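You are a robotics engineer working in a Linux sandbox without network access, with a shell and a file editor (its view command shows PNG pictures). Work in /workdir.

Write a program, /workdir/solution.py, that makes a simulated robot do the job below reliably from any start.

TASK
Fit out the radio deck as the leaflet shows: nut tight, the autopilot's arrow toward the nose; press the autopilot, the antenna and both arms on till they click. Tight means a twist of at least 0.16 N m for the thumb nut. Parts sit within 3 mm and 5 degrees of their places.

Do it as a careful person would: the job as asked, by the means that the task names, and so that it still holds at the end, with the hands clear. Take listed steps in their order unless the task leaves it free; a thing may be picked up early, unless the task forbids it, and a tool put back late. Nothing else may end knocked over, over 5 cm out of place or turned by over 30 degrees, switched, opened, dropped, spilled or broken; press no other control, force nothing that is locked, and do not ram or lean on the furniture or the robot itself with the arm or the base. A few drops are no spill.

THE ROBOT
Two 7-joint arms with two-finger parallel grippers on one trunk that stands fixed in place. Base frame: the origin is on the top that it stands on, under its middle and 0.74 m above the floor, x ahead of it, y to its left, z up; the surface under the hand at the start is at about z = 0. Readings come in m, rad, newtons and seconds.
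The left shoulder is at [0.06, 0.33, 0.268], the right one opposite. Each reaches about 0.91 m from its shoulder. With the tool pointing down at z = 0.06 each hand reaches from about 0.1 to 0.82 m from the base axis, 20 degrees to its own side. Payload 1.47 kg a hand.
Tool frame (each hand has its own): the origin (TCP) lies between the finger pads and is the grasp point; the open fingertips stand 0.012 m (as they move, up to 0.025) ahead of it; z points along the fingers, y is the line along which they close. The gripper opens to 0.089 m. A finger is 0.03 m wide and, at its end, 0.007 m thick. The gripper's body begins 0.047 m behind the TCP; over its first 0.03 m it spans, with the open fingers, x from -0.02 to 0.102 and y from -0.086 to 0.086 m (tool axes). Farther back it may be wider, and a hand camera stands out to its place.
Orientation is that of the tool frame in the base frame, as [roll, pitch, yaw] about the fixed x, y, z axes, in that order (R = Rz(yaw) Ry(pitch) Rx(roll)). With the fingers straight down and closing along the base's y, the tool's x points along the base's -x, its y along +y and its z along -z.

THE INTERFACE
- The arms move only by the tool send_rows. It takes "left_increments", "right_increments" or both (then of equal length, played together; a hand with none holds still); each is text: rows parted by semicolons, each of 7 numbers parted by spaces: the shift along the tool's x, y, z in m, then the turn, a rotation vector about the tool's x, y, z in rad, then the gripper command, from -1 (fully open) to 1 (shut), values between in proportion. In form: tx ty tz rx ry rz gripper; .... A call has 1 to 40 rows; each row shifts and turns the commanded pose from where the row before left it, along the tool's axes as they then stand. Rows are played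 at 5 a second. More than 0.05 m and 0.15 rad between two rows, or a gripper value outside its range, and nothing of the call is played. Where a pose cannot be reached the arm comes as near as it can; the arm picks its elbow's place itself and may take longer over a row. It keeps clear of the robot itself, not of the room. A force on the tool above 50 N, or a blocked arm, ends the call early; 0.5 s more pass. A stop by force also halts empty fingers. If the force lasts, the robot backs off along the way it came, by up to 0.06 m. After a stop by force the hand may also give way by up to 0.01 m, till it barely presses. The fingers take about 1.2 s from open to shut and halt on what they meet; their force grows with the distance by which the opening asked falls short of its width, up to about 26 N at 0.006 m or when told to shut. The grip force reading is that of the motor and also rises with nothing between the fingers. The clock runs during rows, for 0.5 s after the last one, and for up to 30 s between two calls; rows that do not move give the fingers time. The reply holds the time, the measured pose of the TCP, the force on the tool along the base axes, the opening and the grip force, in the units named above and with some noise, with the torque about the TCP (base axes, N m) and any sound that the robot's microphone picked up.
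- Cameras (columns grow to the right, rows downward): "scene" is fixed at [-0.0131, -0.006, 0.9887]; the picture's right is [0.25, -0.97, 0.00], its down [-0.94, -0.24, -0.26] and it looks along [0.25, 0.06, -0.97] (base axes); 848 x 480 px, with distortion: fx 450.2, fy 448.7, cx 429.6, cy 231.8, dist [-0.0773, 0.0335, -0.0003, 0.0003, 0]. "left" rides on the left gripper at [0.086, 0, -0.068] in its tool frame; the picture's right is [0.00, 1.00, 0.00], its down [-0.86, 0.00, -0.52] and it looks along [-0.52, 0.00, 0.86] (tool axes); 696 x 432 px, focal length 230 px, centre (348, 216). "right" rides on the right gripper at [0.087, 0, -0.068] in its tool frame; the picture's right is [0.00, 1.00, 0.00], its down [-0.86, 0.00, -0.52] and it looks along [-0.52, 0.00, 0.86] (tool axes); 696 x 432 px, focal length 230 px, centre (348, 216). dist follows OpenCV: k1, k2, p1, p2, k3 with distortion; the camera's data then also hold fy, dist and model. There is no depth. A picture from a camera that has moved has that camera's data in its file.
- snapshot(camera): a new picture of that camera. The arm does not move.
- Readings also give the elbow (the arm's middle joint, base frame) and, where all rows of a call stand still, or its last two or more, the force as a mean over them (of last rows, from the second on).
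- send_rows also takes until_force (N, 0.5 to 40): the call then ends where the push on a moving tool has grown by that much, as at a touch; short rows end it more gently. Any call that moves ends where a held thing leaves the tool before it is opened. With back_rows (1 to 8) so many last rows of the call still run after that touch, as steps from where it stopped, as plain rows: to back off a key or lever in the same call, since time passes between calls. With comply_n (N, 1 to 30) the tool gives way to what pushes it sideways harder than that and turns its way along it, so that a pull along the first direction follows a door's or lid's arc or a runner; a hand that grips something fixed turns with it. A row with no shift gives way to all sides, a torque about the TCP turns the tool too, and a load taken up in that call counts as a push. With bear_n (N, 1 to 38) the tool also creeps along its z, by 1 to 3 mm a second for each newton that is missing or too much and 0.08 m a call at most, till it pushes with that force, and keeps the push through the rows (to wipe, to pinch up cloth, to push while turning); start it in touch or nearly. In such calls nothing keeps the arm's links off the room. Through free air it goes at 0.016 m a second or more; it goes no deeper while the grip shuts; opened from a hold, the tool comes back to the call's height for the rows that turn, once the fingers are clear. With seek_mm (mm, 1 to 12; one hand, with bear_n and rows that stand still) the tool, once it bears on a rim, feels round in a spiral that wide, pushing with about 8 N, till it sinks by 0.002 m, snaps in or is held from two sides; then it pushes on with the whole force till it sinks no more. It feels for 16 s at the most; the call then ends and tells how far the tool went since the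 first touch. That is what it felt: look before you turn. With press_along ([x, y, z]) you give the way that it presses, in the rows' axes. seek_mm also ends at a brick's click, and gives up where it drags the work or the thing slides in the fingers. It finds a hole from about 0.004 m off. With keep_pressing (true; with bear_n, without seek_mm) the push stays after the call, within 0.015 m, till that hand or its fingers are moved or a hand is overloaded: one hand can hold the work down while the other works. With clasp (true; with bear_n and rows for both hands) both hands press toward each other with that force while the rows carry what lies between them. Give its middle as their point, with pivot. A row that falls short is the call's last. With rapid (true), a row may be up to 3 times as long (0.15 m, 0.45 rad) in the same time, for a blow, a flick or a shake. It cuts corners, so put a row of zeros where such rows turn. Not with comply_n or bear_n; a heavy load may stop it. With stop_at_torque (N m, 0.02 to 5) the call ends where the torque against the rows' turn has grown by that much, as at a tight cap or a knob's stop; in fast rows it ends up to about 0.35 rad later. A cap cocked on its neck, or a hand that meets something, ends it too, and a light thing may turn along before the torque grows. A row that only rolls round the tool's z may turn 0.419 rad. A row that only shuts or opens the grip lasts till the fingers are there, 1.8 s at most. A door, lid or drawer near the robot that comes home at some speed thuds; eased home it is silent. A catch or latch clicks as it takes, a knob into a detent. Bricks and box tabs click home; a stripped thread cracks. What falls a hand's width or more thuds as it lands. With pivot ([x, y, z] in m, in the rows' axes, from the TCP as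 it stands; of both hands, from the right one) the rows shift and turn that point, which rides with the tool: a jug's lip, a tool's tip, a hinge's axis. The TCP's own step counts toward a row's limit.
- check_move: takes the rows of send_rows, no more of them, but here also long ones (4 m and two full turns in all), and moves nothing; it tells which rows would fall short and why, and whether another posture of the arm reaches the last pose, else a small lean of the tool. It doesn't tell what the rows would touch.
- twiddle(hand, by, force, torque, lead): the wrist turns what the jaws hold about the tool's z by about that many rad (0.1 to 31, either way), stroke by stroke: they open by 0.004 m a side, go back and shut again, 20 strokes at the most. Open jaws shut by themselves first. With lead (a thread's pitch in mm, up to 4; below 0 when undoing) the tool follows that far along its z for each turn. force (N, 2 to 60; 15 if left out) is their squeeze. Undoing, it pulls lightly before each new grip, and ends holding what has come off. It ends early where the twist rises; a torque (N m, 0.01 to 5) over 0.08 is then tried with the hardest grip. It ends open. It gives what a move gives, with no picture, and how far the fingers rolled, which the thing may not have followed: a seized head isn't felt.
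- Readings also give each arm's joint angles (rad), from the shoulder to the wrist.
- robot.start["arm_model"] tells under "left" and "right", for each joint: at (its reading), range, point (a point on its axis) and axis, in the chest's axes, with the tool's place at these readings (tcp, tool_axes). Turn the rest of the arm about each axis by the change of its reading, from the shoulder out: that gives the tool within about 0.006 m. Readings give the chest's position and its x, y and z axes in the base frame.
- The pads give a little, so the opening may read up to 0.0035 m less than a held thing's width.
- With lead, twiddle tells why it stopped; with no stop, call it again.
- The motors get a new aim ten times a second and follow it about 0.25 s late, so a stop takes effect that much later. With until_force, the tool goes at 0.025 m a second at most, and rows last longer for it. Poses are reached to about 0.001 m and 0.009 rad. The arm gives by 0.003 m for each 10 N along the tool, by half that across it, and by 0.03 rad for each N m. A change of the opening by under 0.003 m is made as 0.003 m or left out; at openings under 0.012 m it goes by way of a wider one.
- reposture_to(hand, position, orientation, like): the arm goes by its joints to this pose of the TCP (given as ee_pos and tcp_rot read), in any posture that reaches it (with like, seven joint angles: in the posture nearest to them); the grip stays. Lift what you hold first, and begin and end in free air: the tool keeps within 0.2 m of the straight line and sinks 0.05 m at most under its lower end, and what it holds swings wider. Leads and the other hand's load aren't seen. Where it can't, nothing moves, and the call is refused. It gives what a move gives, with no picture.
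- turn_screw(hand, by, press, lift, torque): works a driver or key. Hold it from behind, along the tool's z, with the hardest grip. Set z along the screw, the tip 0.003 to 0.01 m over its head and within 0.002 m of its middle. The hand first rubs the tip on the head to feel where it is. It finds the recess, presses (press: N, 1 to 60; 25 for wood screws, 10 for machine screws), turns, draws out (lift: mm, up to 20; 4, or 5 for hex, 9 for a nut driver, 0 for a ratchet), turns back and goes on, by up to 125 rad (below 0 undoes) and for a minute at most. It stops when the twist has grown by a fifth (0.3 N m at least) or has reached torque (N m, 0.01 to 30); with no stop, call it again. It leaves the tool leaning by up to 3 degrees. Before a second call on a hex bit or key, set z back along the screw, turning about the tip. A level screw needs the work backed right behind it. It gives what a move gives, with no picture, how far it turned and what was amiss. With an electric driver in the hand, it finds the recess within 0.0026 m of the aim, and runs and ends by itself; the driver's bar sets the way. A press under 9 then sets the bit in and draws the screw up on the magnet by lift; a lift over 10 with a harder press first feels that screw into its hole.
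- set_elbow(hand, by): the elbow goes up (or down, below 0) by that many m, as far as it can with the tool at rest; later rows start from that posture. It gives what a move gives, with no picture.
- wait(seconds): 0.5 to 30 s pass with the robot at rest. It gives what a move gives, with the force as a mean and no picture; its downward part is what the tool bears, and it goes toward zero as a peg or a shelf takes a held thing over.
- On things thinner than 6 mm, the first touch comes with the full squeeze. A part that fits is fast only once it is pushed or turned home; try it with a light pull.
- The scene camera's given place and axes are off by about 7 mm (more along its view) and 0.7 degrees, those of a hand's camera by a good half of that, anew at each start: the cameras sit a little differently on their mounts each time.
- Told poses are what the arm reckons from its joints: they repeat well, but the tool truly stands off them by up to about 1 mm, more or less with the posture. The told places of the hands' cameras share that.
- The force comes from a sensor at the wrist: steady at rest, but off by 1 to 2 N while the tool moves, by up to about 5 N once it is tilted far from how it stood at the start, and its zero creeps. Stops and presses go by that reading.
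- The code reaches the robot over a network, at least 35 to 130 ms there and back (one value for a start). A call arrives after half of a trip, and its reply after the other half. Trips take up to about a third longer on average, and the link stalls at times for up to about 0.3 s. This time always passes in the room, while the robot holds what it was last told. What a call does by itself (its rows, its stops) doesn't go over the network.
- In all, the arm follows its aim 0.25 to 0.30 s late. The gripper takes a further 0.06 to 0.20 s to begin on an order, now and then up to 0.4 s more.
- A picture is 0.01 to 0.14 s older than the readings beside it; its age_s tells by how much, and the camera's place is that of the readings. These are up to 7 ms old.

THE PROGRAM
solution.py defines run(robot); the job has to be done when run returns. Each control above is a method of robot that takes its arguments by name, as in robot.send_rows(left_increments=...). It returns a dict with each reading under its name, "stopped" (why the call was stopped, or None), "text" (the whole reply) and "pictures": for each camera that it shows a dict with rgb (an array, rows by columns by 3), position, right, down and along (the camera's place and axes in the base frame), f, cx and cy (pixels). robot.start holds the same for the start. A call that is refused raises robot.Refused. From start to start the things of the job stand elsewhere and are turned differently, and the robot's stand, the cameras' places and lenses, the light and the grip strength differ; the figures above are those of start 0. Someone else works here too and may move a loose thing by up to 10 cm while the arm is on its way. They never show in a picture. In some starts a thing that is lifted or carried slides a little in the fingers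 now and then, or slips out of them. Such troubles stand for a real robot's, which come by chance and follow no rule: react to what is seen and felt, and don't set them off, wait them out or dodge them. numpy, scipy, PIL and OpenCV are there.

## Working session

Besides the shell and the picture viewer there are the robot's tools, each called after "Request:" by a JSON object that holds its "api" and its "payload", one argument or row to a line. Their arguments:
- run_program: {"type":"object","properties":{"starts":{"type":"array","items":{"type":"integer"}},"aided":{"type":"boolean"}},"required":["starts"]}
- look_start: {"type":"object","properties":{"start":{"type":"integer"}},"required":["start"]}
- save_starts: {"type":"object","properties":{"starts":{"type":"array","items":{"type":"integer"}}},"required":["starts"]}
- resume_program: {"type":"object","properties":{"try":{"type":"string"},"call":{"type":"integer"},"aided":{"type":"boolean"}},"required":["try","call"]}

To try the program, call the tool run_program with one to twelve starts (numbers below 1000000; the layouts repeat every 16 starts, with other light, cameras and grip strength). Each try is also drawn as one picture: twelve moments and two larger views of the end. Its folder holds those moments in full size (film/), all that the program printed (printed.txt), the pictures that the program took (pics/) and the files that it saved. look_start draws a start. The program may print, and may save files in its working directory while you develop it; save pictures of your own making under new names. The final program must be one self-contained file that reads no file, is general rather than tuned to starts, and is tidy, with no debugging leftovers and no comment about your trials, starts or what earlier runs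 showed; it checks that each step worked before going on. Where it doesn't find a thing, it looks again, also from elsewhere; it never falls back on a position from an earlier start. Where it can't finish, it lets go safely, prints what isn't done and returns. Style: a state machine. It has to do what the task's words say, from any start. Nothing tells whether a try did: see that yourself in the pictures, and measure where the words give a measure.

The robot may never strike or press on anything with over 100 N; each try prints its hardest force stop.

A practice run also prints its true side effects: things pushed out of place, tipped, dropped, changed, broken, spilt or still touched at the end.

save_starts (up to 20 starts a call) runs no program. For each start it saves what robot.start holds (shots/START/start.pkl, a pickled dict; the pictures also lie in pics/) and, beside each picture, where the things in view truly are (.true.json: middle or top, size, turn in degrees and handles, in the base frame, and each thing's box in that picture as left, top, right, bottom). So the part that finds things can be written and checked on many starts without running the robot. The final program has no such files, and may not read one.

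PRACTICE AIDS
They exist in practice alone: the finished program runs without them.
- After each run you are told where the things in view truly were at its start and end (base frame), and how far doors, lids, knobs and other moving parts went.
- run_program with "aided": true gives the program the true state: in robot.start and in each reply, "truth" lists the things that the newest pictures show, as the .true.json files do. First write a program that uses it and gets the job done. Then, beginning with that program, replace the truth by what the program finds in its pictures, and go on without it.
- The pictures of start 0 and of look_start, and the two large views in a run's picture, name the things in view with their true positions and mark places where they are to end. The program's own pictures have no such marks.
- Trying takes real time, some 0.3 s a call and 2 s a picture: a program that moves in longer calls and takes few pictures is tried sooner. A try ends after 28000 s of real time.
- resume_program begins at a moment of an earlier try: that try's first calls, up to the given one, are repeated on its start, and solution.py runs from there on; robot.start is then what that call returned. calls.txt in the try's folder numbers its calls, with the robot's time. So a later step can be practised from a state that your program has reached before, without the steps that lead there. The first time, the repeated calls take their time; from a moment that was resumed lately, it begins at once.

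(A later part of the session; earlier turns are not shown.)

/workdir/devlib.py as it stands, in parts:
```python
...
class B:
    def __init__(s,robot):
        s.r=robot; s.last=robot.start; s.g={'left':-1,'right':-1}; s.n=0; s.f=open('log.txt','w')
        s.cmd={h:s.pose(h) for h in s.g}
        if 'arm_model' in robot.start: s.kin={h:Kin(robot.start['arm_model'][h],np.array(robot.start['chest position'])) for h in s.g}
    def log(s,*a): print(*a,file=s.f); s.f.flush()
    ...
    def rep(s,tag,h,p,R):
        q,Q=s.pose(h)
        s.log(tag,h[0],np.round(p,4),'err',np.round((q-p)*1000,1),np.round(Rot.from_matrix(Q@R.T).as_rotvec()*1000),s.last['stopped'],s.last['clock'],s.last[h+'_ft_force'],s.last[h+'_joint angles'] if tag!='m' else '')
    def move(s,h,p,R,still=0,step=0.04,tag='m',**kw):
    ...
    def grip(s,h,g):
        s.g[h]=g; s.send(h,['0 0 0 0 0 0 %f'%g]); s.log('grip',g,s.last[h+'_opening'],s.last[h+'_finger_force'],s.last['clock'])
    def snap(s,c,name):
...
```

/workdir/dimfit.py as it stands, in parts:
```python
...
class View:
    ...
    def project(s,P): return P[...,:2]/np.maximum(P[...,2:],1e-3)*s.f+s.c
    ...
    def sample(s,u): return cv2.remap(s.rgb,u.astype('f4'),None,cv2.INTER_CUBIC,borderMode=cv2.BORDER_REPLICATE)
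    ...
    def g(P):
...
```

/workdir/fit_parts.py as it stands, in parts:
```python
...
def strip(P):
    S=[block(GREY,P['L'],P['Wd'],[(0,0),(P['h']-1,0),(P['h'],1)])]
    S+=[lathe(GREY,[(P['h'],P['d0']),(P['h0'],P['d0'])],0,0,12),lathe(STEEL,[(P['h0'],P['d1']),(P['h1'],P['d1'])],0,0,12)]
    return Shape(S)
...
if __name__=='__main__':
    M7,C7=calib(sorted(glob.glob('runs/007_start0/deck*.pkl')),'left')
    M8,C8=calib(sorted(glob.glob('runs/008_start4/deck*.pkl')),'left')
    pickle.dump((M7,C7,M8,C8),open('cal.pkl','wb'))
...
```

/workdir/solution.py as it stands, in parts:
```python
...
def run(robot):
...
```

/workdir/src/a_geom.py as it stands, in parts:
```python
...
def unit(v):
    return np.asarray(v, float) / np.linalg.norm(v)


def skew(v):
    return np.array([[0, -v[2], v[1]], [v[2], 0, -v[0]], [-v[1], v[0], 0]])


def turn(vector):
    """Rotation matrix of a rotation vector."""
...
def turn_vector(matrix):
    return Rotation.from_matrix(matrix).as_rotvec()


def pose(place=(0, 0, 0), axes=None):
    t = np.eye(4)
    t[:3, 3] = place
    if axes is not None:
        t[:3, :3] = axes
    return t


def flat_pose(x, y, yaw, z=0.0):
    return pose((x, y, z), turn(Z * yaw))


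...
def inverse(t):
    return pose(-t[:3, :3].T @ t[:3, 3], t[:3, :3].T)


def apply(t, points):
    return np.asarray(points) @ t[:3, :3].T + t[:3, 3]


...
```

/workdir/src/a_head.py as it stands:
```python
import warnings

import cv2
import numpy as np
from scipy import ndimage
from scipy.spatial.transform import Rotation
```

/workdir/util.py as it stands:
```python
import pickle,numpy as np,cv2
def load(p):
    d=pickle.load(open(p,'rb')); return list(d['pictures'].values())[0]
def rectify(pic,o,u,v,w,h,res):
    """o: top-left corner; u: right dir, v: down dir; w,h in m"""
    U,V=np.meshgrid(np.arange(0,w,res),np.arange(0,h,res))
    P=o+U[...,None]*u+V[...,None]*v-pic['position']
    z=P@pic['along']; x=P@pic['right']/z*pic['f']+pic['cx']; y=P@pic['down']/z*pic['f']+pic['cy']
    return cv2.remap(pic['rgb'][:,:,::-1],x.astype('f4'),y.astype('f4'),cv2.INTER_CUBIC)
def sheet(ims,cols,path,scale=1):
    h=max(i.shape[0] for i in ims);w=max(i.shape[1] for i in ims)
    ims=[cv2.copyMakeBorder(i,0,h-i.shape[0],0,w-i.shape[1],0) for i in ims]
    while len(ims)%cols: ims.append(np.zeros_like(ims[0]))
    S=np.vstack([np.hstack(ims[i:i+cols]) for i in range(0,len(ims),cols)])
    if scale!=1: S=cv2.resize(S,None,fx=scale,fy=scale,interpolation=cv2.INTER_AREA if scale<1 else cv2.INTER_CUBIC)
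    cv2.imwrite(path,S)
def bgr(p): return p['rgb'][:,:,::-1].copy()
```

```bash
cd /workdir && cut -c1-420 runs/009_start4/log.txt; python -c "
import pickle;d=pickle.load(open('shots/4/start.pkl','rb'));print(d['arm_model']['left'])"
```

```text
post r [ 0.4  -0.33  0.33] err [0.  0.1 0.1] [ 2. -2.  2.] None 5.1 [-0.3, 0.0, 0.1] [-0.028, -0.473, 0.021, 2.197, 0.012, 1.415, 1.557]
   want [-0.    -0.472 -0.     2.197  0.     1.417  1.57 ]
post l [0.33 0.33 0.15] err [-0.2  0.5 -0.4] [-4.  0. -5.] None 8.8 [-0.1, -0.1, 0.0] [-0.007, -0.621, 0.003, 2.826, 0.007, 0.935, -0.012]
   want [-0.    -0.623 -0.     2.825  0.     0.939 -0.   ]
0.21 180 every row is in reach
0.21 135 every row is in reach
0.21 90 every row is in reach
0.21 45 every row is in reach
0.19 180 every row is in reach
0.19 135 every row is in reach
0.19 90 every row is in reach
0.19 45 every row is in reach
0.17 180 left hand would fall short: row 2 (row 2: joint 4 at its end (1 is at the shoulder); short by 0.008 m and 0.0 rad; another posture of the arm reaches the last pose)
0.17 135 left hand would fall short: row 2 (row 2: joint 4 at its end (1 is at the shoulder); short by 0.007 m and 0.035 rad; another posture of the arm reaches the last pose)
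0.17 90 left hand would fall short: row 4 (row 4: joint 4 at its end (1 is at the shoulder); short by 0.005 m and 0.035 rad; another posture of the arm reaches the last pose)
0.17 45 left hand would fall short: row 5 (row 5: joint 4 at its end (1 is at the shoulder); short by 0.005 m and 0.052 rad; another posture of the arm reaches the last pose)
0.15 180 left hand would fall short: row 2 (row 2: joint 4 at its end (1 is at the shoulder); short by 0.029 m and 0.0 rad; another posture of the arm reaches the last pose)
0.15 135 left hand would fall short: row 2 (row 2: joint 2, 4 at its end (1 is at the shoulder); short by 0.028 m and 0.122 rad; another posture of the arm reaches the last pose)
0.15 90 left hand would fall short: row 4 (row 4: joint 2, 4 at its end (1 is at the shoulder); short by 0.028 m and 0.262 rad; no clear posture reaches the last pose from here; it does with the tool turned by [-0.192, 0.192, 0.0] rad about the base axes)
0.15 45 left hand would fall short: row 5 (row 5: joint 2, 4 at its end (1 is at the shoulder); short by 0.027 m and 0.367 rad; another posture of the arm reaches the last pose)
0.13 180 left hand would fall short: row 2 (row 2: joint 2, 4 at its end (1 is at the shoulder); short by 0.046 m and 0.0 rad; another posture of the arm reaches the last pose)
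0.13 135 left hand would fall short: row 2 (row 2: joint 4 at its end (1 is at the shoulder); short by 0.048 m and 0.209 rad; another posture of the arm reaches the last pose)
0.13 90 left hand would fall short: row 4 (row 4: joint 2, 4 at its end (1 is at the shoulder); short by 0.046 m and 0.384 rad; no clear posture reaches the last pose from here)
0.13 45 left hand would fall short: row 4, 5 (row 4: joint 2, 4 at its end (1 is at the shoulder); short by 0.009 m and 0.087 rad; no clear posture reaches the last pose from here; it does with the tool turned by [-0.192, 0.192, 0.0] rad about the base axes)
0.11 180 left hand would fall short: row 2 (row 2: joint 2, 4 at its end (1 is at the shoulder); short by 0.065 m and 0.0 rad; no clear posture reaches the last pose from here; it does with the tool turned by [0.0, 0.262, 0.0] rad about the base axes)
0.11 135 left hand would fall short: row 2 (row 2: joint 2, 4 at its end (1 is at the shoulder); short by 0.064 m and 0.262 rad; no clear posture reaches the last pose from here)
0.11 90 left hand would fall short: row 3, 4 (row 3: joint 2, 4 at its end (1 is at the shoulder); short by 0.014 m and 0.105 rad; no clear posture reaches the last pose from here)
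0.11 45 left hand would fall short: row 4, 5 (row 4: joint 2, 4 at its end (1 is at the shoulder); short by 0.024 m and 0.279 rad; no clear posture reaches the last pose from here)
post l [0.33 0.33 0.15] err [-0.1  0.6 -0.2] [-4. -2. -4.] None 11.5 [0.1, -0.2, 0.1] [-0.007, -0.621, 0.003, 2.826, 0.007, 0.937, -0.012]
   want [-0.    -0.623 -0.     2.825  0.     0.939 -0.   ]
near l [0.23 0.33 0.12] err [ 0.1 -0.2  0. ] [ 1. -2.  3.] None 13.4 [-0.2, -0.4, 0.2] [0.82, -1.606, -0.89, 3.07, -0.894, 1.649, 0.768]
None [-0.11, 0.5732, 0.2908]
   left hand would fall short: row 1 (row 1: joint 2, 4 at its end (1 is at the shoulder); short by 0.012 m and 0.0 rad; another posture of the arm reaches the last pose)
post l [0.33 0.33 0.15] err [ 0.1 -0.3 -0.2] [ 2.  2. -2.] None 15.4 [-0.2, -0.3, 0.5] [0.0, -0.62, 0.002, 2.824, -0.002, 0.939, 0.002]
   want [-0.    -0.623 -0.     2.825  0.     0.939 -0.   ]
near l [0.23 0.33 0.12] err [-0.2  0.   0.4] [ 0. -2. -4.] None 18.9 [-0.2, -0.2, 0.0] [1.635, -1.138, -1.016, 2.866, 2.21, -1.293, -1.751]
[0, 0, 0, 2.8, 3.1, -0.3, 0] [0.1211, 0.5809, 0.416]
   every row is in reach
post l [0.33 0.33 0.15] err [-0.3  0.3  0.1] [-2.  2. -2.] None 22.6 [-0.5, -0.3, 0.3] [-0.003, -0.621, 0.002, 2.824, 0.003, 0.942, -0.007]
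   want [-0.    -0.623 -0.     2.825  0.     0.939 -0.   ]
near l [0.23 0.33 0.12] err [-0.2 -0.3 -0.3] [-2.  2. -3.] None 24.1 [-0.2, -0.1, -0.2] [-0.002, -1.185, 0.002, 3.15, 0.003, 1.178, -0.005]
[0, 0, 0, 2.8, 1.5, 0.3, 1.5] [-0.1921, 0.329, 0.4268]
   left hand would fall short: row 1 (row 1: joint 2, 4 at its end (1 is at the shoulder); short by 0.012 m and 0.0 rad; another posture of the arm reaches the last pose)
post l [0.33 0.33 0.15] err [ 0.4 -0.1 -0.5] [-2.  3. -3.] None 25.8 [-0.4, -0.1, 0.1] [-0.002, -0.616, 0.002, 2.822, 0.003, 0.939, -0.007]
   want [-0.    -0.623 -0.     2.825  0.     0.939 -0.   ]
near l [0.23 0.33 0.12] err [ 0.2  0.  -0.1] [-2.  0. -3.] None 27.2 [0.1, 0.0, 0.1] [-0.003, -1.183, 0.002, 3.15, 0.003, 1.176, -0.007]
[0.5, 0, -0.5, 2.8, 1.5, 0.3, 1.5] [-0.192, 0.329, 0.4271]
   left hand would fall short: row 1 (row 1: joint 2, 4 at its end (1 is at the shoulder); short by 0.012 m and 0.0 rad; another posture of the arm reaches the last pose)
post l [0.33 0.33 0.15] err [ 0.1  0.5 -0.2] [-4.  5. -4.] None 28.8 [-0.3, -0.1, 0.2] [-0.003, -0.618, 0.0, 2.822, 0.003, 0.942, -0.009]
   want [-0.    -0.623 -0.     2.825  0.     0.939 -0.   ]
near l [0.2  0.33 0.12] err [-0.1  0.4 -0.4] [ 2. -2.  0.] None 30.7 [-0.2, 0.0, 0.1] [0.613, -1.703, -0.721, 3.163, -0.721, 1.688, 0.625]
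None [-0.1619, 0.5279, 0.268]
   left hand would fall short: row 1 (row 1: joint 2, 4 at its end (1 is at the shoulder); short by 0.069 m and 0.0 rad; another posture of the arm reaches the last pose)
post l [0.33 0.33 0.15] err [-0.3  0.  -0.5] [ 2.  2. -2.] None 32.9 [-0.1, -0.1, -0.4] [0.003, -0.621, -0.002, 2.826, -0.003, 0.939, 0.003]
   want [-0.    -0.623 -0.     2.825  0.     0.939 -0.   ]
near l [0.2  0.33 0.12] err [ 0.2  0.2 -0.2] [-2. -4. -2.] None 36.4 [0.1, -0.3, -0.1] [1.627, -1.234, -0.916, 2.964, 2.264, -1.342, -1.66]
[0, 0, 0, 2.8, 3.1, -0.3, 0] [0.1169, 0.5929, 0.3951]
   every row is in reach
post l [0.33 0.33 0.15] err [-0.2 -0.2 -0.6] [ 1.  2. -0.] None 40.0 [0.0, 0.0, 0.2] [0.002, -0.621, -0.002, 2.826, 0.0, 0.937, 0.002]
   want [-0.    -0.623 -0.     2.825  0.     0.939 -0.   ]
refused 0.14 [0, 0, 0, 2.8, 1.5, 0.3, 1.5] it found no way there; nothing moved
post l [0.33 0.33 0.15] err [ 0.1  0.1 -0.3] [ 1.  2. -2.] None 40.9 [-0.1, 0.1, 0.4] [0.002, -0.62, -0.002, 2.824, -0.002, 0.939, 0.0]
   want [-0.    -0.623 -0.     2.825  0.     0.939 -0.   ]
refused 0.14 [0.5, 0, -0.5, 2.8, 1.5, 0.3, 1.5] it found no way there; nothing moved
at [-0.9723, -0.5732, 0.5754, 2.1628, 0.3016, 1.4799, 2.6414]
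range [[-3.0543, 3.0543], [-2.0246, 2.0595], [-3.0543, 3.0543], [-0.0524, 3.159], [-3.0543, 3.0543], [-1.6581, 3.1067], [-3.0543, 3.0543]]
point [[0.06, 0.33, 0.0], [0.06, 0.33, 0.0], [-0.0295, 0.1987, 0.2462], [0.0149, 0.2132, 0.2701], [0.331, 0.3603, 0.3125], [0.331, 0.3603, 0.3125], [0.3976, 0.3968, 0.2154]]
axis [[0.0, 0.0, -1.0], [-0.8262, 0.5634, 0.0], [0.3055, 0.448, -0.8402], [-0.4355, 0.8504, 0.2951], [-0.8731, -0.4789, 0.0915], [-0.4809, 0.8768, -0.0007], [0.0003, 0.0009, 1.0]]
{'at': [-0.97232, -0.57317, 0.57544, 2.16281, 0.30159, 1.47986, 2.64138], 'range': [[-3.05433, 3.05433], [-2.02458, 2.05949], [-3.05433, 3.05433], [-0.05236, 3.15905], [-3.05433, 3.05433], [-1.65806, 3.10669], [-3.05433, 3.05433]], 'point': [[0.06, 0.33, 0.0], [0.06, 0.33, 0.0], [-0.0295, 0.1987, 0.2462], [0.0149, 0.2132, 0.2701], [0.331, 0.3603, 0.3125], [0.331, 0.3603, 0.3125], [0.3976, 0.3968, 0.2154]], 'axis': [[0.0, 0.0, -1.0], [-0.8262, 0.5634, 0.0], [0.3055, 0.448, -0.8402], [-0.4355, 0.8504, 0.2951], [-0.8731, -0.4789, 0.0915], [-0.4809, 0.8768, -0.0007], [0.0003, 0.0009, 1.0]], 'slides': [False, False, False, False, False, False, False], 'tcp': [0.3975, 0.3967, 0.0656], 'tool_axes': [[-1.0, -0.0015, 0.0003], [-0.0015, 1.0, -0.0009], [-0.0003, -0.0009, -1.0]]}
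```

```bash
cd /workdir && python - <<'E'
import pickle,numpy as np,cv2,glob
from util import *
for s in range(16):
    d=pickle.load(open(f'shots/{s}/start.pkl','rb'))
    print(s,[(c,p['rgb'].shape[:2],round(p['f'],1),p['cx'],p['cy'],p.get('model'),'dist' in p) for c,p in d['pictures'].items() if c!='scene'],d['left_ee_pos'],d['right_ee_pos'],np.round(d['right_joint angles'],1))
ims=[]
for n in ['gripper_270_12','gripper_270_45','gripper_270_89','gripper_180_45']:
    p=load(f'runs/008_start4/{n}.pkl'); ims.append((bgr(p)*1.5).clip(0,255).astype('u1')[:,100:600])
for n in sorted(glob.glob('runs/005_start0/*.pkl')): print(n,end=' ')
sheet(ims,4,'view/a.png',1)
E
```

```text
0 [('right', (432, 696), 229.8, 348.0, 216.0, None, False), ('left', (432, 696), 229.8, 348.0, 216.0, None, False)] [0.4307, 0.3567, 0.2919] [0.4621, -0.0296, 0.3144] [ 0.5  0.1  0.1  1.7 -0.   1.4 -2.5]
1 [('right', (432, 696), 229.8, 348.0, 216.0, None, False), ('left', (432, 696), 229.8, 348.0, 216.0, None, False)] [0.0684, 0.7306, 0.3723] [0.55, -0.3295, 0.2162] [-1.8 -0.5  1.6  2.   0.5  1.2  2.8]
2 [('right', (432, 696), 229.8, 348.0, 216.0, None, False), ('left', (432, 696), 229.8, 348.0, 216.0, None, False)] [0.068, 0.7306, 0.274] [0.4618, 0.032, 0.2985] [ 0.6  0.2  0.2  1.6 -0.   1.4 -2.4]
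3 [('right', (432, 696), 229.8, 348.0, 216.0, None, False), ('left', (432, 696), 229.8, 348.0, 216.0, None, False)] [0.3591, 0.4137, 0.3275] [0.3907, 0.0308, 0.29] [ 0.7  0.   0.1  1.8 -0.   1.3 -2.3]
4 [('right', (432, 696), 229.8, 348.0, 216.0, None, False), ('left', (432, 696), 229.8, 348.0, 216.0, None, False)] [0.3974, 0.3968, 0.3337] [0.3896, 0.0324, 0.3562] [ 0.8  0.   0.1  1.6 -0.   1.5 -2.3]
5 [('right', (432, 696), 229.8, 348.0, 216.0, None, False), ('left', (432, 696), 229.8, 348.0, 216.0, None, False)] [0.3997, 0.5011, 0.2728] [0.4626, 0.0002, 0.3722] [ 0.5  0.2  0.2  1.4 -0.   1.6 -2.4]
6 [('right', (432, 696), 229.8, 348.0, 216.0, None, False), ('left', (432, 696), 229.8, 348.0, 216.0, None, False)] [0.4039, 0.4187, 0.2887] [0.4617, 0.0245, 0.3189] [ 0.6  0.2  0.1  1.5 -0.   1.4 -2.4]
7 [('right', (432, 696), 229.8, 348.0, 216.0, None, False), ('left', (432, 696), 229.8, 348.0, 216.0, None, False)] [0.4044, 0.4684, 0.2775] [0.3876, 0.0546, 0.3568] [ 0.8  0.1  0.1  1.6 -0.   1.5 -2.3]
8 [('right', (432, 696), 229.8, 348.0, 216.0, None, False), ('left', (432, 696), 229.8, 348.0, 216.0, None, False)] [0.34, 0.5057, 0.3724] [0.386, 0.0641, 0.3511] [ 0.6  0.1  0.3  1.5 -0.   1.5 -2.2]
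9 [('right', (432, 696), 229.8, 348.0, 216.0, None, False), ('left', (432, 696), 229.8, 348.0, 216.0, None, False)] [0.0681, 0.7309, 0.3493] [0.4617, 0.0297, 0.3312] [ 0.6  0.2  0.2  1.5 -0.   1.4 -2.4]
10 [('right', (432, 696), 229.8, 348.0, 216.0, None, False), ('left', (432, 696), 229.8, 348.0, 216.0, None, False)] [0.4267, 0.4957, 0.2744] [0.389, 0.0472, 0.3597] [ 0.8  0.1  0.1  1.6 -0.   1.5 -2.3]
11 [('right', (432, 696), 229.8, 348.0, 216.0, None, False), ('left', (432, 696), 229.8, 348.0, 216.0, None, False)] [0.0687, 0.7306, 0.3726] [0.4622, 0.0018, 0.3495] [ 0.5  0.2  0.2  1.5 -0.   1.5 -2.4]
12 [('right', (432, 696), 229.8, 348.0, 216.0, None, False), ('left', (432, 696), 229.8, 348.0, 216.0, None, False)] [0.4114, 0.4914, 0.3185] [0.3903, 0.0385, 0.3272] [ 0.8  0.1  0.1  1.7 -0.   1.4 -2.3]
13 [('right', (432, 696), 229.8, 348.0, 216.0, None, False), ('left', (432, 696), 229.8, 348.0, 216.0, None, False)] [0.0686, 0.7303, 0.2942] [0.4627, 0.0132, 0.3371] [ 0.5  0.2  0.2  1.5 -0.   1.5 -2.4]
14 [('right', (432, 696), 229.8, 348.0, 216.0, None, False), ('left', (432, 696), 229.8, 348.0, 216.0, None, False)] [0.399, 0.3291, 0.2968] [0.3852, -0.072, 0.3283] [ 0.6 -0.2  0.   2.   0.   1.4 -2.5]
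15 [('right', (432, 696), 229.8, 348.0, 216.0, None, False), ('left', (432, 696), 229.8, 348.0, 216.0, None, False)] [0.4397, 0.491, 0.263] [0.5016, -0.0533, 0.2734] [ 0.2  0.2  0.4  1.7 -0.1  1.3 -2.5]
runs/005_start0/deck00.pkl runs/005_start0/deck01.pkl runs/005_start0/deck02.pkl runs/005_start0/deck03.pkl runs/005_start0/deck04.pkl runs/005_start0/deck05.pkl runs/005_start0/deck06.pkl runs/005_start0/deck07.pkl runs/005_start0/deck08.pkl runs/005_start0/deck09.pkl runs/005_start0/deck10.pkl runs/005_start0/deck11.pkl runs/005_start0/deck12.pkl runs/005_start0/deck13.pkl runs/005_start0/deck14.pkl runs/005_start0/deck15.pkl runs/005_start0/deck16.pkl runs/005_start0/deck17.pkl runs/005_start0/deck18.pkl runs/005_start0/deck19.pkl runs/005_start0/deck20.pkl runs/005_start0/deck21.pkl runs/005_start0/grip-0.2.pkl runs/005_start0/grip-0.6.pkl runs/005_start0/grip-1.pkl runs/005_start0/grip0.2.pkl runs/005_start0/grip0.5.pkl runs/005_start0/grip0.75.pkl runs/005_start0/grip1.pkl 
```

View /workdir/view/a.png

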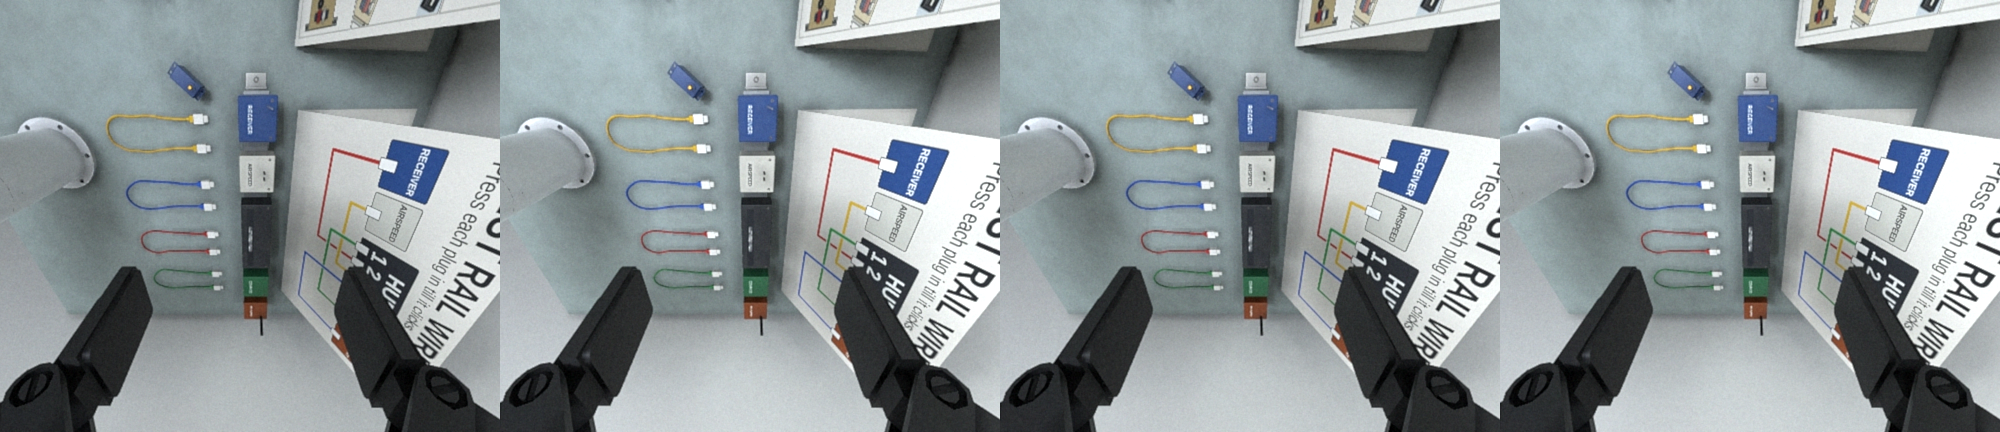

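```bash
cd /workdir && python - <<'E'
import pickle,numpy as np,cv2,glob
from util import *
ims=[]
for n in ['008_start4/bar_0','008_start4/bar_1','008_start4/antenna_0','008_start4/antenna_2','005_start0/deck14','005_start0/deck17','005_start0/deck20','007_start0/deck07']:
    p=load(f'runs/{n}.pkl'); ims.append((bgr(p)*1.3).clip(0,255).astype('u1')[:380,110:590])
sheet(ims,4,'view/a.png',1)
E
```

```text
(no output)
```

View /workdir/view/a.png

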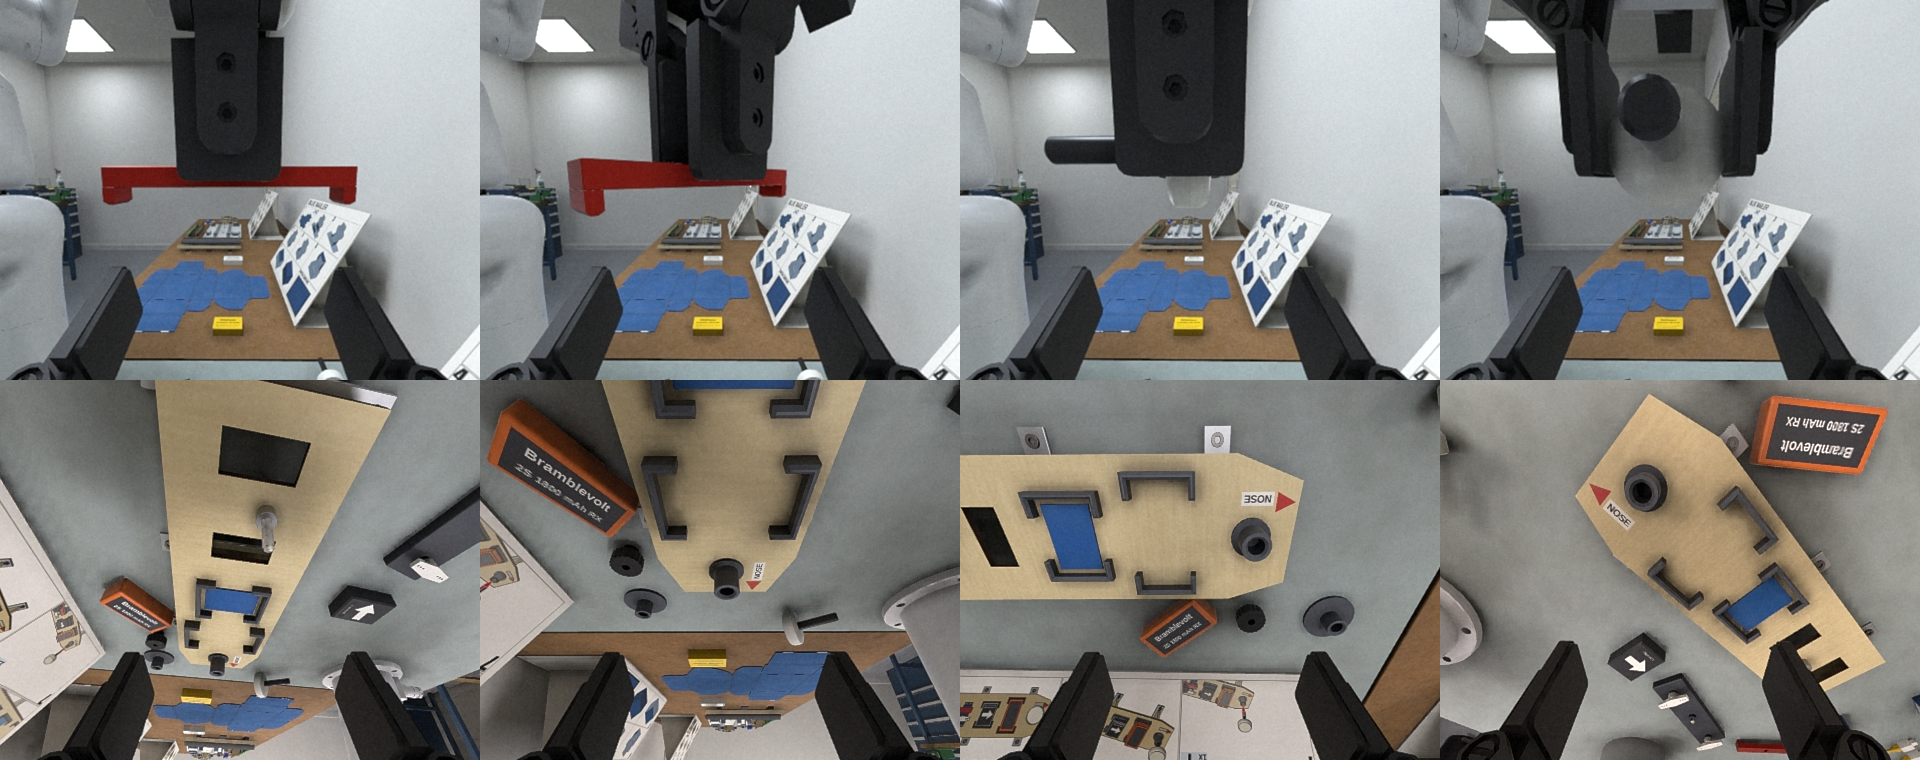

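```bash
cd /workdir && python - <<'E'
from fit_parts import *
M7,C7,M8,C8=pickle.load(open('cal.pkl','rb'))
def ortho(v,C,T,x0,x1,y0,y1,z,res=0.4):
    U,V=np.meshgrid(np.arange(y1,y0,-res),np.arange(x1,x0,-res))
    P=apply(inverse(v.told@C)@T,np.dstack([V,U,np.full_like(U,z)])/1000)
    im=(v.sample(v.project(P))[:,:,::-1]*1.3).clip(0,255).astype('u1').copy()
    for y in range(int(np.ceil(y0/10))*10,y1,10):
        c=int((y1-y)/res); im[::6,c]=(0,255,255)
        if y%20==0: cv2.putText(im,str(y),(c-10,12),0,0.35,(0,0,255))
    for x in range(int(np.ceil(x0/10))*10,x1,10):
        r=min(int((x1-x)/res),im.shape[0]-1); im[r,::6]=(0,255,255)
        cv2.putText(im,str(x),(2,r+4),0,0.35,(0,0,255))
    return im
D=flat_pose(.3117,.0406,0)
ims=[]
import glob
for n in sorted(glob.glob('runs/007_start0/deck*.pkl'))+sorted(glob.glob('runs/008_start4/deck*.pkl')):
    v=View(n); print(n[-18:],(v.told[:3,3]-D[:3,3]).round(3),end='; ')
for n,C in (('007_start0/deck01',C7),('007_start0/deck02',C7),('007_start0/deck03',C7),('007_start0/deck05',C7)):
    ims.append(ortho(View(f'runs/{n}.pkl'),C,D,-90,90,-90,250,2))
sheet(ims,2,'view/a.png',1)
E
```

```text
_start0/deck00.pkl [-0.023  0.015  0.187]; _start0/deck01.pkl [ 0.003 -0.     0.186]; _start0/deck02.pkl [0.024 0.009 0.186]; _start0/deck03.pkl [0.033 0.03  0.186]; _start0/deck04.pkl [0.025 0.052 0.186]; _start0/deck05.pkl [0.003 0.061 0.186]; _start0/deck06.pkl [0.003 0.211 0.187]; _start0/deck07.pkl [0.025 0.201 0.186]; _start0/deck08.pkl [0.034 0.18  0.186]; _start0/deck09.pkl [0.025 0.159 0.186]; _start0/deck10.pkl [0.003 0.15  0.186]; _start4/deck00.pkl [-0.024  0.035  0.187]; _start4/deck01.pkl [0.002 0.019 0.187]; _start4/deck02.pkl [0.033 0.05  0.186]; _start4/deck03.pkl [0.003 0.08  0.186]; _start4/deck04.pkl [0.024 0.201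 0.187]; _start4/deck05.pkl [0.024 0.158 0.186]; Traceback (most recent call last):
  File "<stdin>", line 20, in <module>
  File "<stdin>", line 8, in ortho
IndexError: index 850 is out of bounds for axis 1 with size 850
```

View /workdir/view/a.png

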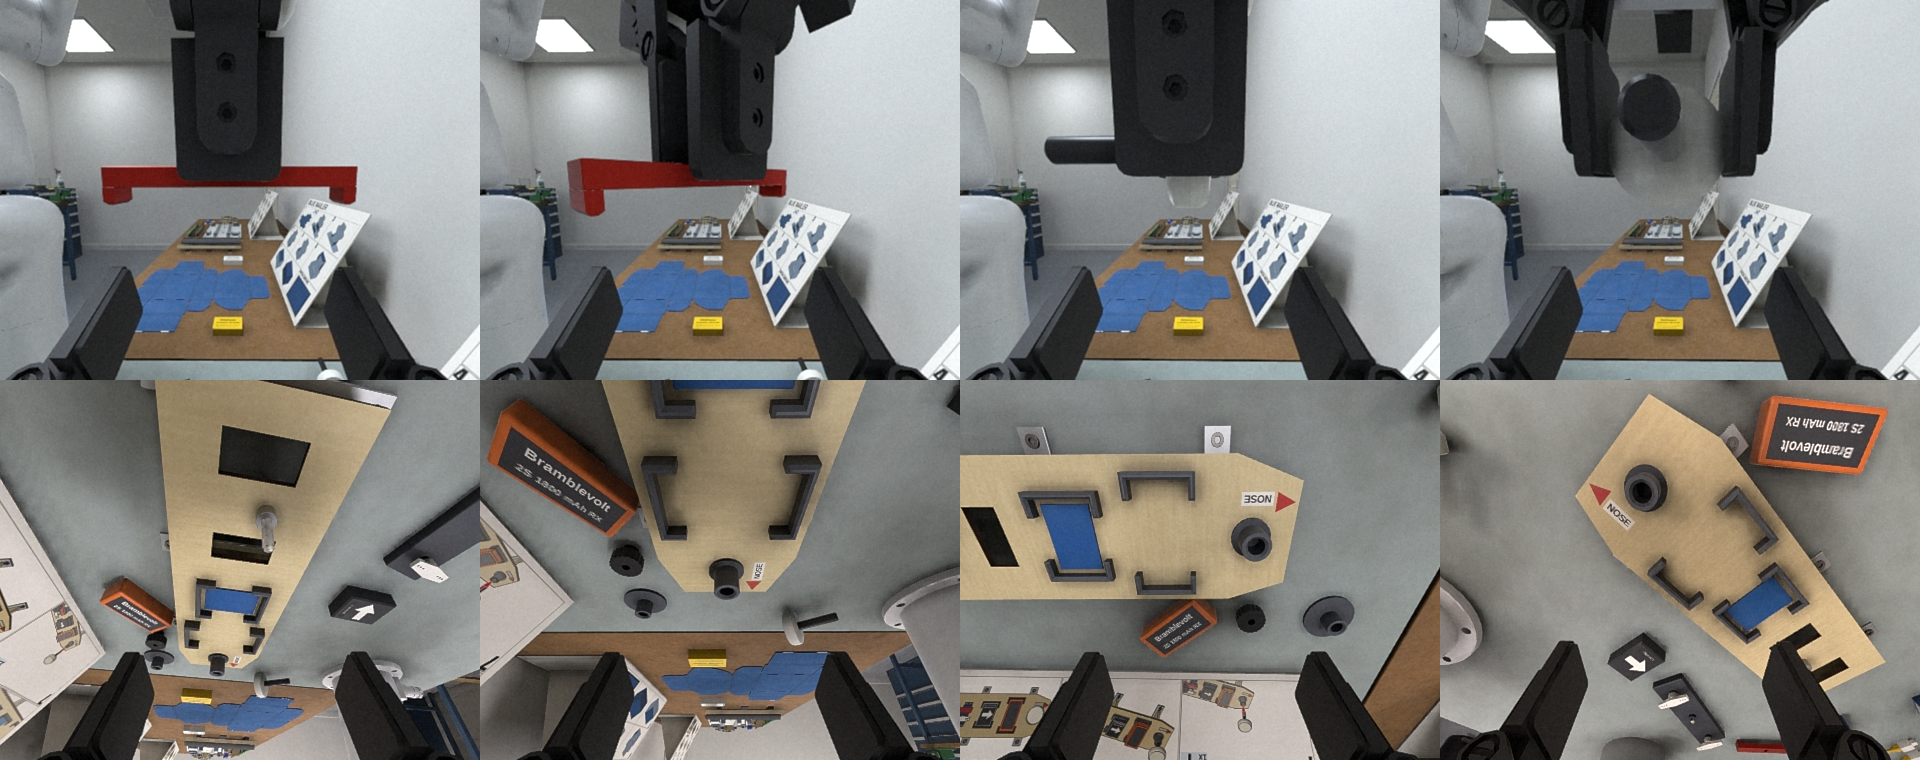

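```bash
cd /workdir && mkdir -p old && mv dimfit.py fit_*.py deckP*.pkl cal.pkl devlib.py old/ && git init -q 2>/dev/null; cd src && mv a_geom.py b_geom.py && mv c_edges.py e_edges.py && cat > f_arm.py <<'E'
# ---------------------------------------------------------------- the arms

FULL_OPENING = 0.089


class Trouble(Exception):
    """A step did not go as planned."""


def tool_pose(place, heading, lean=0.0):
    """Fingers down, the camera on the side of the heading, and the fingers leaning toward that side."""
    return pose(place, turn(Z * heading) @ turn(-Y * lean) @ np.diag([1, -1, -1]))


def between(a, b, step=0.04, angle=0.13):
    """Poses along the straight way from a to b, without a."""
    swing = turn_vector(a[:3, :3].T @ b[:3, :3])
    shift = b[:3, 3] - a[:3, 3]
    count = int(max(1, np.ceil(np.linalg.norm(shift) / step), np.ceil(np.linalg.norm(swing) / angle)))
    return [pose(a[:3, 3] + shift * s, a[:3, :3] @ turn(swing * s)) for s in np.arange(1, count + 1) / count]


class Arm:
    """One arm with its gripper and camera: its kinematics, its readings and its controls."""

    def __init__(self, robot, name):
        model, chest = robot.start['arm_model'][name], np.array(robot.start['chest position'])
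        self.robot, self.name = robot, name
        self.zero = np.array(model['at'])
        self.low, self.high = np.array(model['range']).T
        self.pivots = np.array(model['point']) + chest
        self.axes = np.array([unit(axis) for axis in model['axis']])
        self.zero_tool = pose(np.array(model['tcp']) + chest, turn(turn_vector(np.array(model['tool_axes']).T)))
        self.shoulder = self.pivots[0]
        self.read(robot.start)
        self.aim, self.asked = self.tool, FULL_OPENING
        self.mount = inverse(self.tool) @ camera_pose(robot.start['pictures'][name])
        self.mount_error = np.eye(4)
        self.calibrated = False

    def forward(self, joints):
        """The tool's poses and the joints' places and axes for rows of joint angles."""
        axes, shift = np.tile(np.eye(3), (len(joints), 1, 1)), np.zeros((len(joints), 3))
        places, directions = [], []
        for pivot, axis, angles in zip(self.pivots, self.axes, (joints - self.zero).T[:, :, None, None]):
            places.append(axes @ pivot + shift)
            directions.append(axes @ axis)
            axes = axes @ (np.eye(3) + np.sin(angles) * skew(axis) + (1 - np.cos(angles)) * skew(axis) @ skew(axis))
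            shift = places[-1] - axes @ pivot
        motion = np.tile(np.eye(4), (len(joints), 1, 1))
        motion[:, :3, :3], motion[:, :3, 3] = axes, shift
        return motion @ self.zero_tool, np.stack(places, 1), np.stack(directions, 1)

    def solve(self, tools):
        """Joint angles for tool poses with the elbow up, and whether they keep clear of the joints' ends."""
        tools = np.reshape(tools, (-1, 4, 4))
        wrist = tools[:, :3, 3] - 0.27 * tools[:, :3, 2] - self.shoulder
        joints = np.tile([0, 0, 0, 2.0, 0, 1.1, 0], (len(tools), 1))
        joints[:, 0] = np.arctan2(wrist[:, 1], wrist[:, 0]) * self.axes[0, 2]
        free = [0, 1, 3, 4, 5]
        for _ in range(16):
            now, places, axes = self.forward(joints)
            slopes = np.concatenate([np.cross(axes, now[:, None, :3, 3] - places),
                                     0.3 * np.cross(axes, now[:, None, :3, 2])], 2)[:, free]
            miss = np.c_[(tools - now)[:, :3, 3], 0.3 * (tools - now)[:, :3, 2]]
            step = np.linalg.solve(slopes @ slopes.transpose(0, 2, 1) + 2e-5 * np.eye(5), slopes @ miss[:, :, None])[:, :, 0]
            joints[:, free] += step / np.maximum(1, np.abs(step).max(1, keepdims=True) / 0.4)
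        sine = (np.cross(now[:, :3, 0], tools[:, :3, 0]) * axes[:, 6]).sum(1)
        joints[:, 6] = np.arctan2(sine, (now[:, :3, 0] * tools[:, :3, 0]).sum(1))
        low = np.maximum(self.low + 0.1, [-2.2, -9, -9, 0.65, -1.9, 0.12, -2.85])
        high = np.minimum(self.high - 0.03, [2.2, 9, 9, 9, 1.9, 9, 2.85])
        return joints, (np.abs(miss).max(1) < 5e-4) & (joints > low).all(1) & (joints < high).all(1)

    def links(self, joints):
        """Points along the arm's links, from the shoulder to the gripper's flange, for rows of joint angles."""
        tools, places, _ = self.forward(joints)
        knots = np.concatenate([places[:, [1, 3, 5, 6]], (tools[:, :3, 3] - 0.14 * tools[:, :3, 2])[:, None]], 1)
        spots = np.r_[np.arange(0, 2, 0.2), 2, 3, 3.5, 3.999]
        index, share = spots.astype(int), (spots % 1)[:, None]
        return knots[:, index] * (1 - share) + knots[:, index + 1] * share

    def read(self, reply):
        def reading(key):
            return np.array(reply[f'{self.name}_{key}'])
        self.tool = pose(reading('ee_pos'), Rotation.from_euler('xyz', reading('tcp_rot')).as_matrix())
        self.joints, self.force, self.torque = reading('joint angles'), reading('ft_force'), reading('torque')
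        self.opening, self.squeeze = float(reading('opening')), float(reading('finger_force'))
        self.stopped, self.text = reply.get('stopped'), reply.get('text', '')

    def rows(self, poses):
        steps = [inverse(a) @ b for a, b in zip([self.aim, *poses], poses)]
        command = np.clip(1 - 2 * self.asked / FULL_OPENING, -1, 1)
        return ';'.join(' '.join(f'{v:.6f}' for v in (*s[:3, 3], *turn_vector(s[:3, :3]), command)) for s in steps)

    def play(self, poses, **options):
        """Moves through the poses; tells whether the tool got to the last."""
        for first in range(0, len(poses), 40):
            piece = poses[first:first + 40]
            self.read(self.robot.send_rows(**{f'{self.name}_increments': self.rows(piece)}, **options))
            self.aim = piece[-1]
            miss = inverse(self.aim) @ self.tool
            if self.stopped or np.linalg.norm(miss[:3, 3]) > 0.006 or np.linalg.norm(turn_vector(miss[:3, :3])) > 0.05:
                self.aim = self.tool
                return False
        return True

    def line(self, target, step=0.04, **options):
        return self.play(between(self.aim, target, step), **options)

    def grip(self, opening):
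        self.asked = opening
        self.play([self.aim])

    def reposture(self, target):
        """Goes by the joints to the elbow-up posture at the target."""
        with warnings.catch_warnings():
            warnings.simplefilter('ignore')
            angles = Rotation.from_matrix(target[:3, :3]).as_euler('xyz')
        try:
            self.read(self.robot.reposture_to(hand=self.name, position=target[:3, 3].tolist(), orientation=angles.tolist(),
                                              like=self.solve(target)[0][0].tolist()))
        except self.robot.Refused:
            return False
        self.aim = self.tool if self.stopped else target
        return not self.stopped

    def look(self):
        return View(self.robot.snapshot(camera=self.name)['pictures'][self.name], self)
E
cd .. && cat > build.py <<'E'
"""dev: python build.py [final | dev [extra.py]]  -> solution.py ; also writes lib.py for offline use"""
import glob,sys
parts=[open(f).read().strip('\n') for f in sorted(glob.glob('/workdir/src/*.py'))]
code='\n\n\n'.join(parts)+'\n'
open('/workdir/lib.py','w').write(code)
mode=sys.argv[1] if len(sys.argv)>1 else 'lib'
if mode=='final':
    code=''.join(l for l in code.splitlines(True) if not l.rstrip().endswith('#dev'))
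    open('/workdir/solution.py','w').write(code)
elif mode=='dev':
    extra=open(sys.argv[2]).read() if len(sys.argv)>2 else ''
    open('/workdir/solution.py','w').write(code+'\n'+extra+'\nimport sys; sys.path.insert(0,"/workdir")\nimport devwrap; run=devwrap.wrap(run,globals())\n')
E
cat > devwrap.py <<'E'
"""dev: records every call/reply in rec.pkl (pictures as png bytes) and writes log.txt; can replay"""
import pickle,time,cv2,numpy as np,traceback
np.set_printoptions(suppress=True,linewidth=220,precision=4)
def pack(r):
    r=dict(r); r['pictures']={c:dict(p,rgb=cv2.imencode('.png',p['rgb'])[1]) for c,p in (r.get('pictures') or {}).items() if c!='scene'}; return r
def unpack(r):
    r=dict(r); r['pictures']={c:dict(p,rgb=cv2.imdecode(p['rgb'],1)) for c,p in r['pictures'].items()}; return r
def load(d):
    out=[]
    with open(d+'/rec.pkl','rb') as f:
        while True:
            try: out.append(pickle.load(f))
            except EOFError: return out
class Rec:
    def __init__(s,robot,log):
        s._r=robot; s.start=robot.start; s.Refused=robot.Refused; s._f=open('rec.pkl','wb'); s._log=log; s._n=0; s._p=0
        pickle.dump(('start',{},pack(robot.start)),s._f)
    def __getattr__(s,name):
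        fn=getattr(s._r,name)
        def call(**kw):
            s._n+=1
            try: r=fn(**kw)
            except s.Refused as e:
                pickle.dump((name,kw,str(e)),s._f); s._f.flush(); s._log(f'  #{s._n} {name} REFUSED {e}'); raise
            pickle.dump((name,kw,pack(r)),s._f); s._f.flush()
            s._log(describe(s._n,name,kw,r)); return r
        return call
def describe(n,name,kw,r):
    h=kw.get('hand') or kw.get('camera') or ('left' if 'left_increments' in kw else 'right')
    if name=='snapshot': return f'  #{n} snap {h}'
    if name=='check_move': return f'  #{n} check {r["text"][:200]}'
    o={k:v for k,v in kw.items() if 'increments' not in k and k not in('hand','position','orientation','like')}
    rows=len(kw.get(h+'_increments','').split(';'))
    odd=[l for l in r['text'].split('\n') if l.strip() and not l.startswith(('left_','right_','clock','chest','truth'))]
    return f'  #{n} {name} {h[0]} n={rows} {o or ""} t={r["clock"]} p={r[h+"_ee_pos"]} f={r[h+"_ft_force"]} w={r[h+"_opening"]} q3={r[h+"_joint angles"][2]} {r["stopped"] or ""} | '+' '.join(odd)[:400]
def wrap(run,g):
    def wrapped(robot):
        f=open('log.txt','w'); t0=time.process_time()
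        def log(*a): print(*a,file=f); f.flush()
        g['note']=log
        try: run(Rec(robot,log))
        except Exception: log(traceback.format_exc()); raise
        finally: log('cpu',round(time.process_time()-t0,1))
    return wrapped
class Diverged(BaseException): pass
class Replay:
    class Refused(Exception): pass
    def __init__(s,d,stop=None,verbose=False): s._c=load(d); s.start=unpack(s._c[0][2]); s._n=0; s._stop=stop; s._v=verbose
    def __getattr__(s,name):
        def call(**kw):
            s._n+=1
            if s._n>=len(s._c) or s._n==s._stop: raise Diverged('end')
            n,k,r=s._c[s._n]
            if n!=name: raise Diverged(f'{s._n} {name} vs {n}')
            if isinstance(r,str): raise s.Refused(r)
            if s._v: print(describe(s._n,name,k,r))
            return unpack(r)
        return call
E
```

```text
(no output)
```

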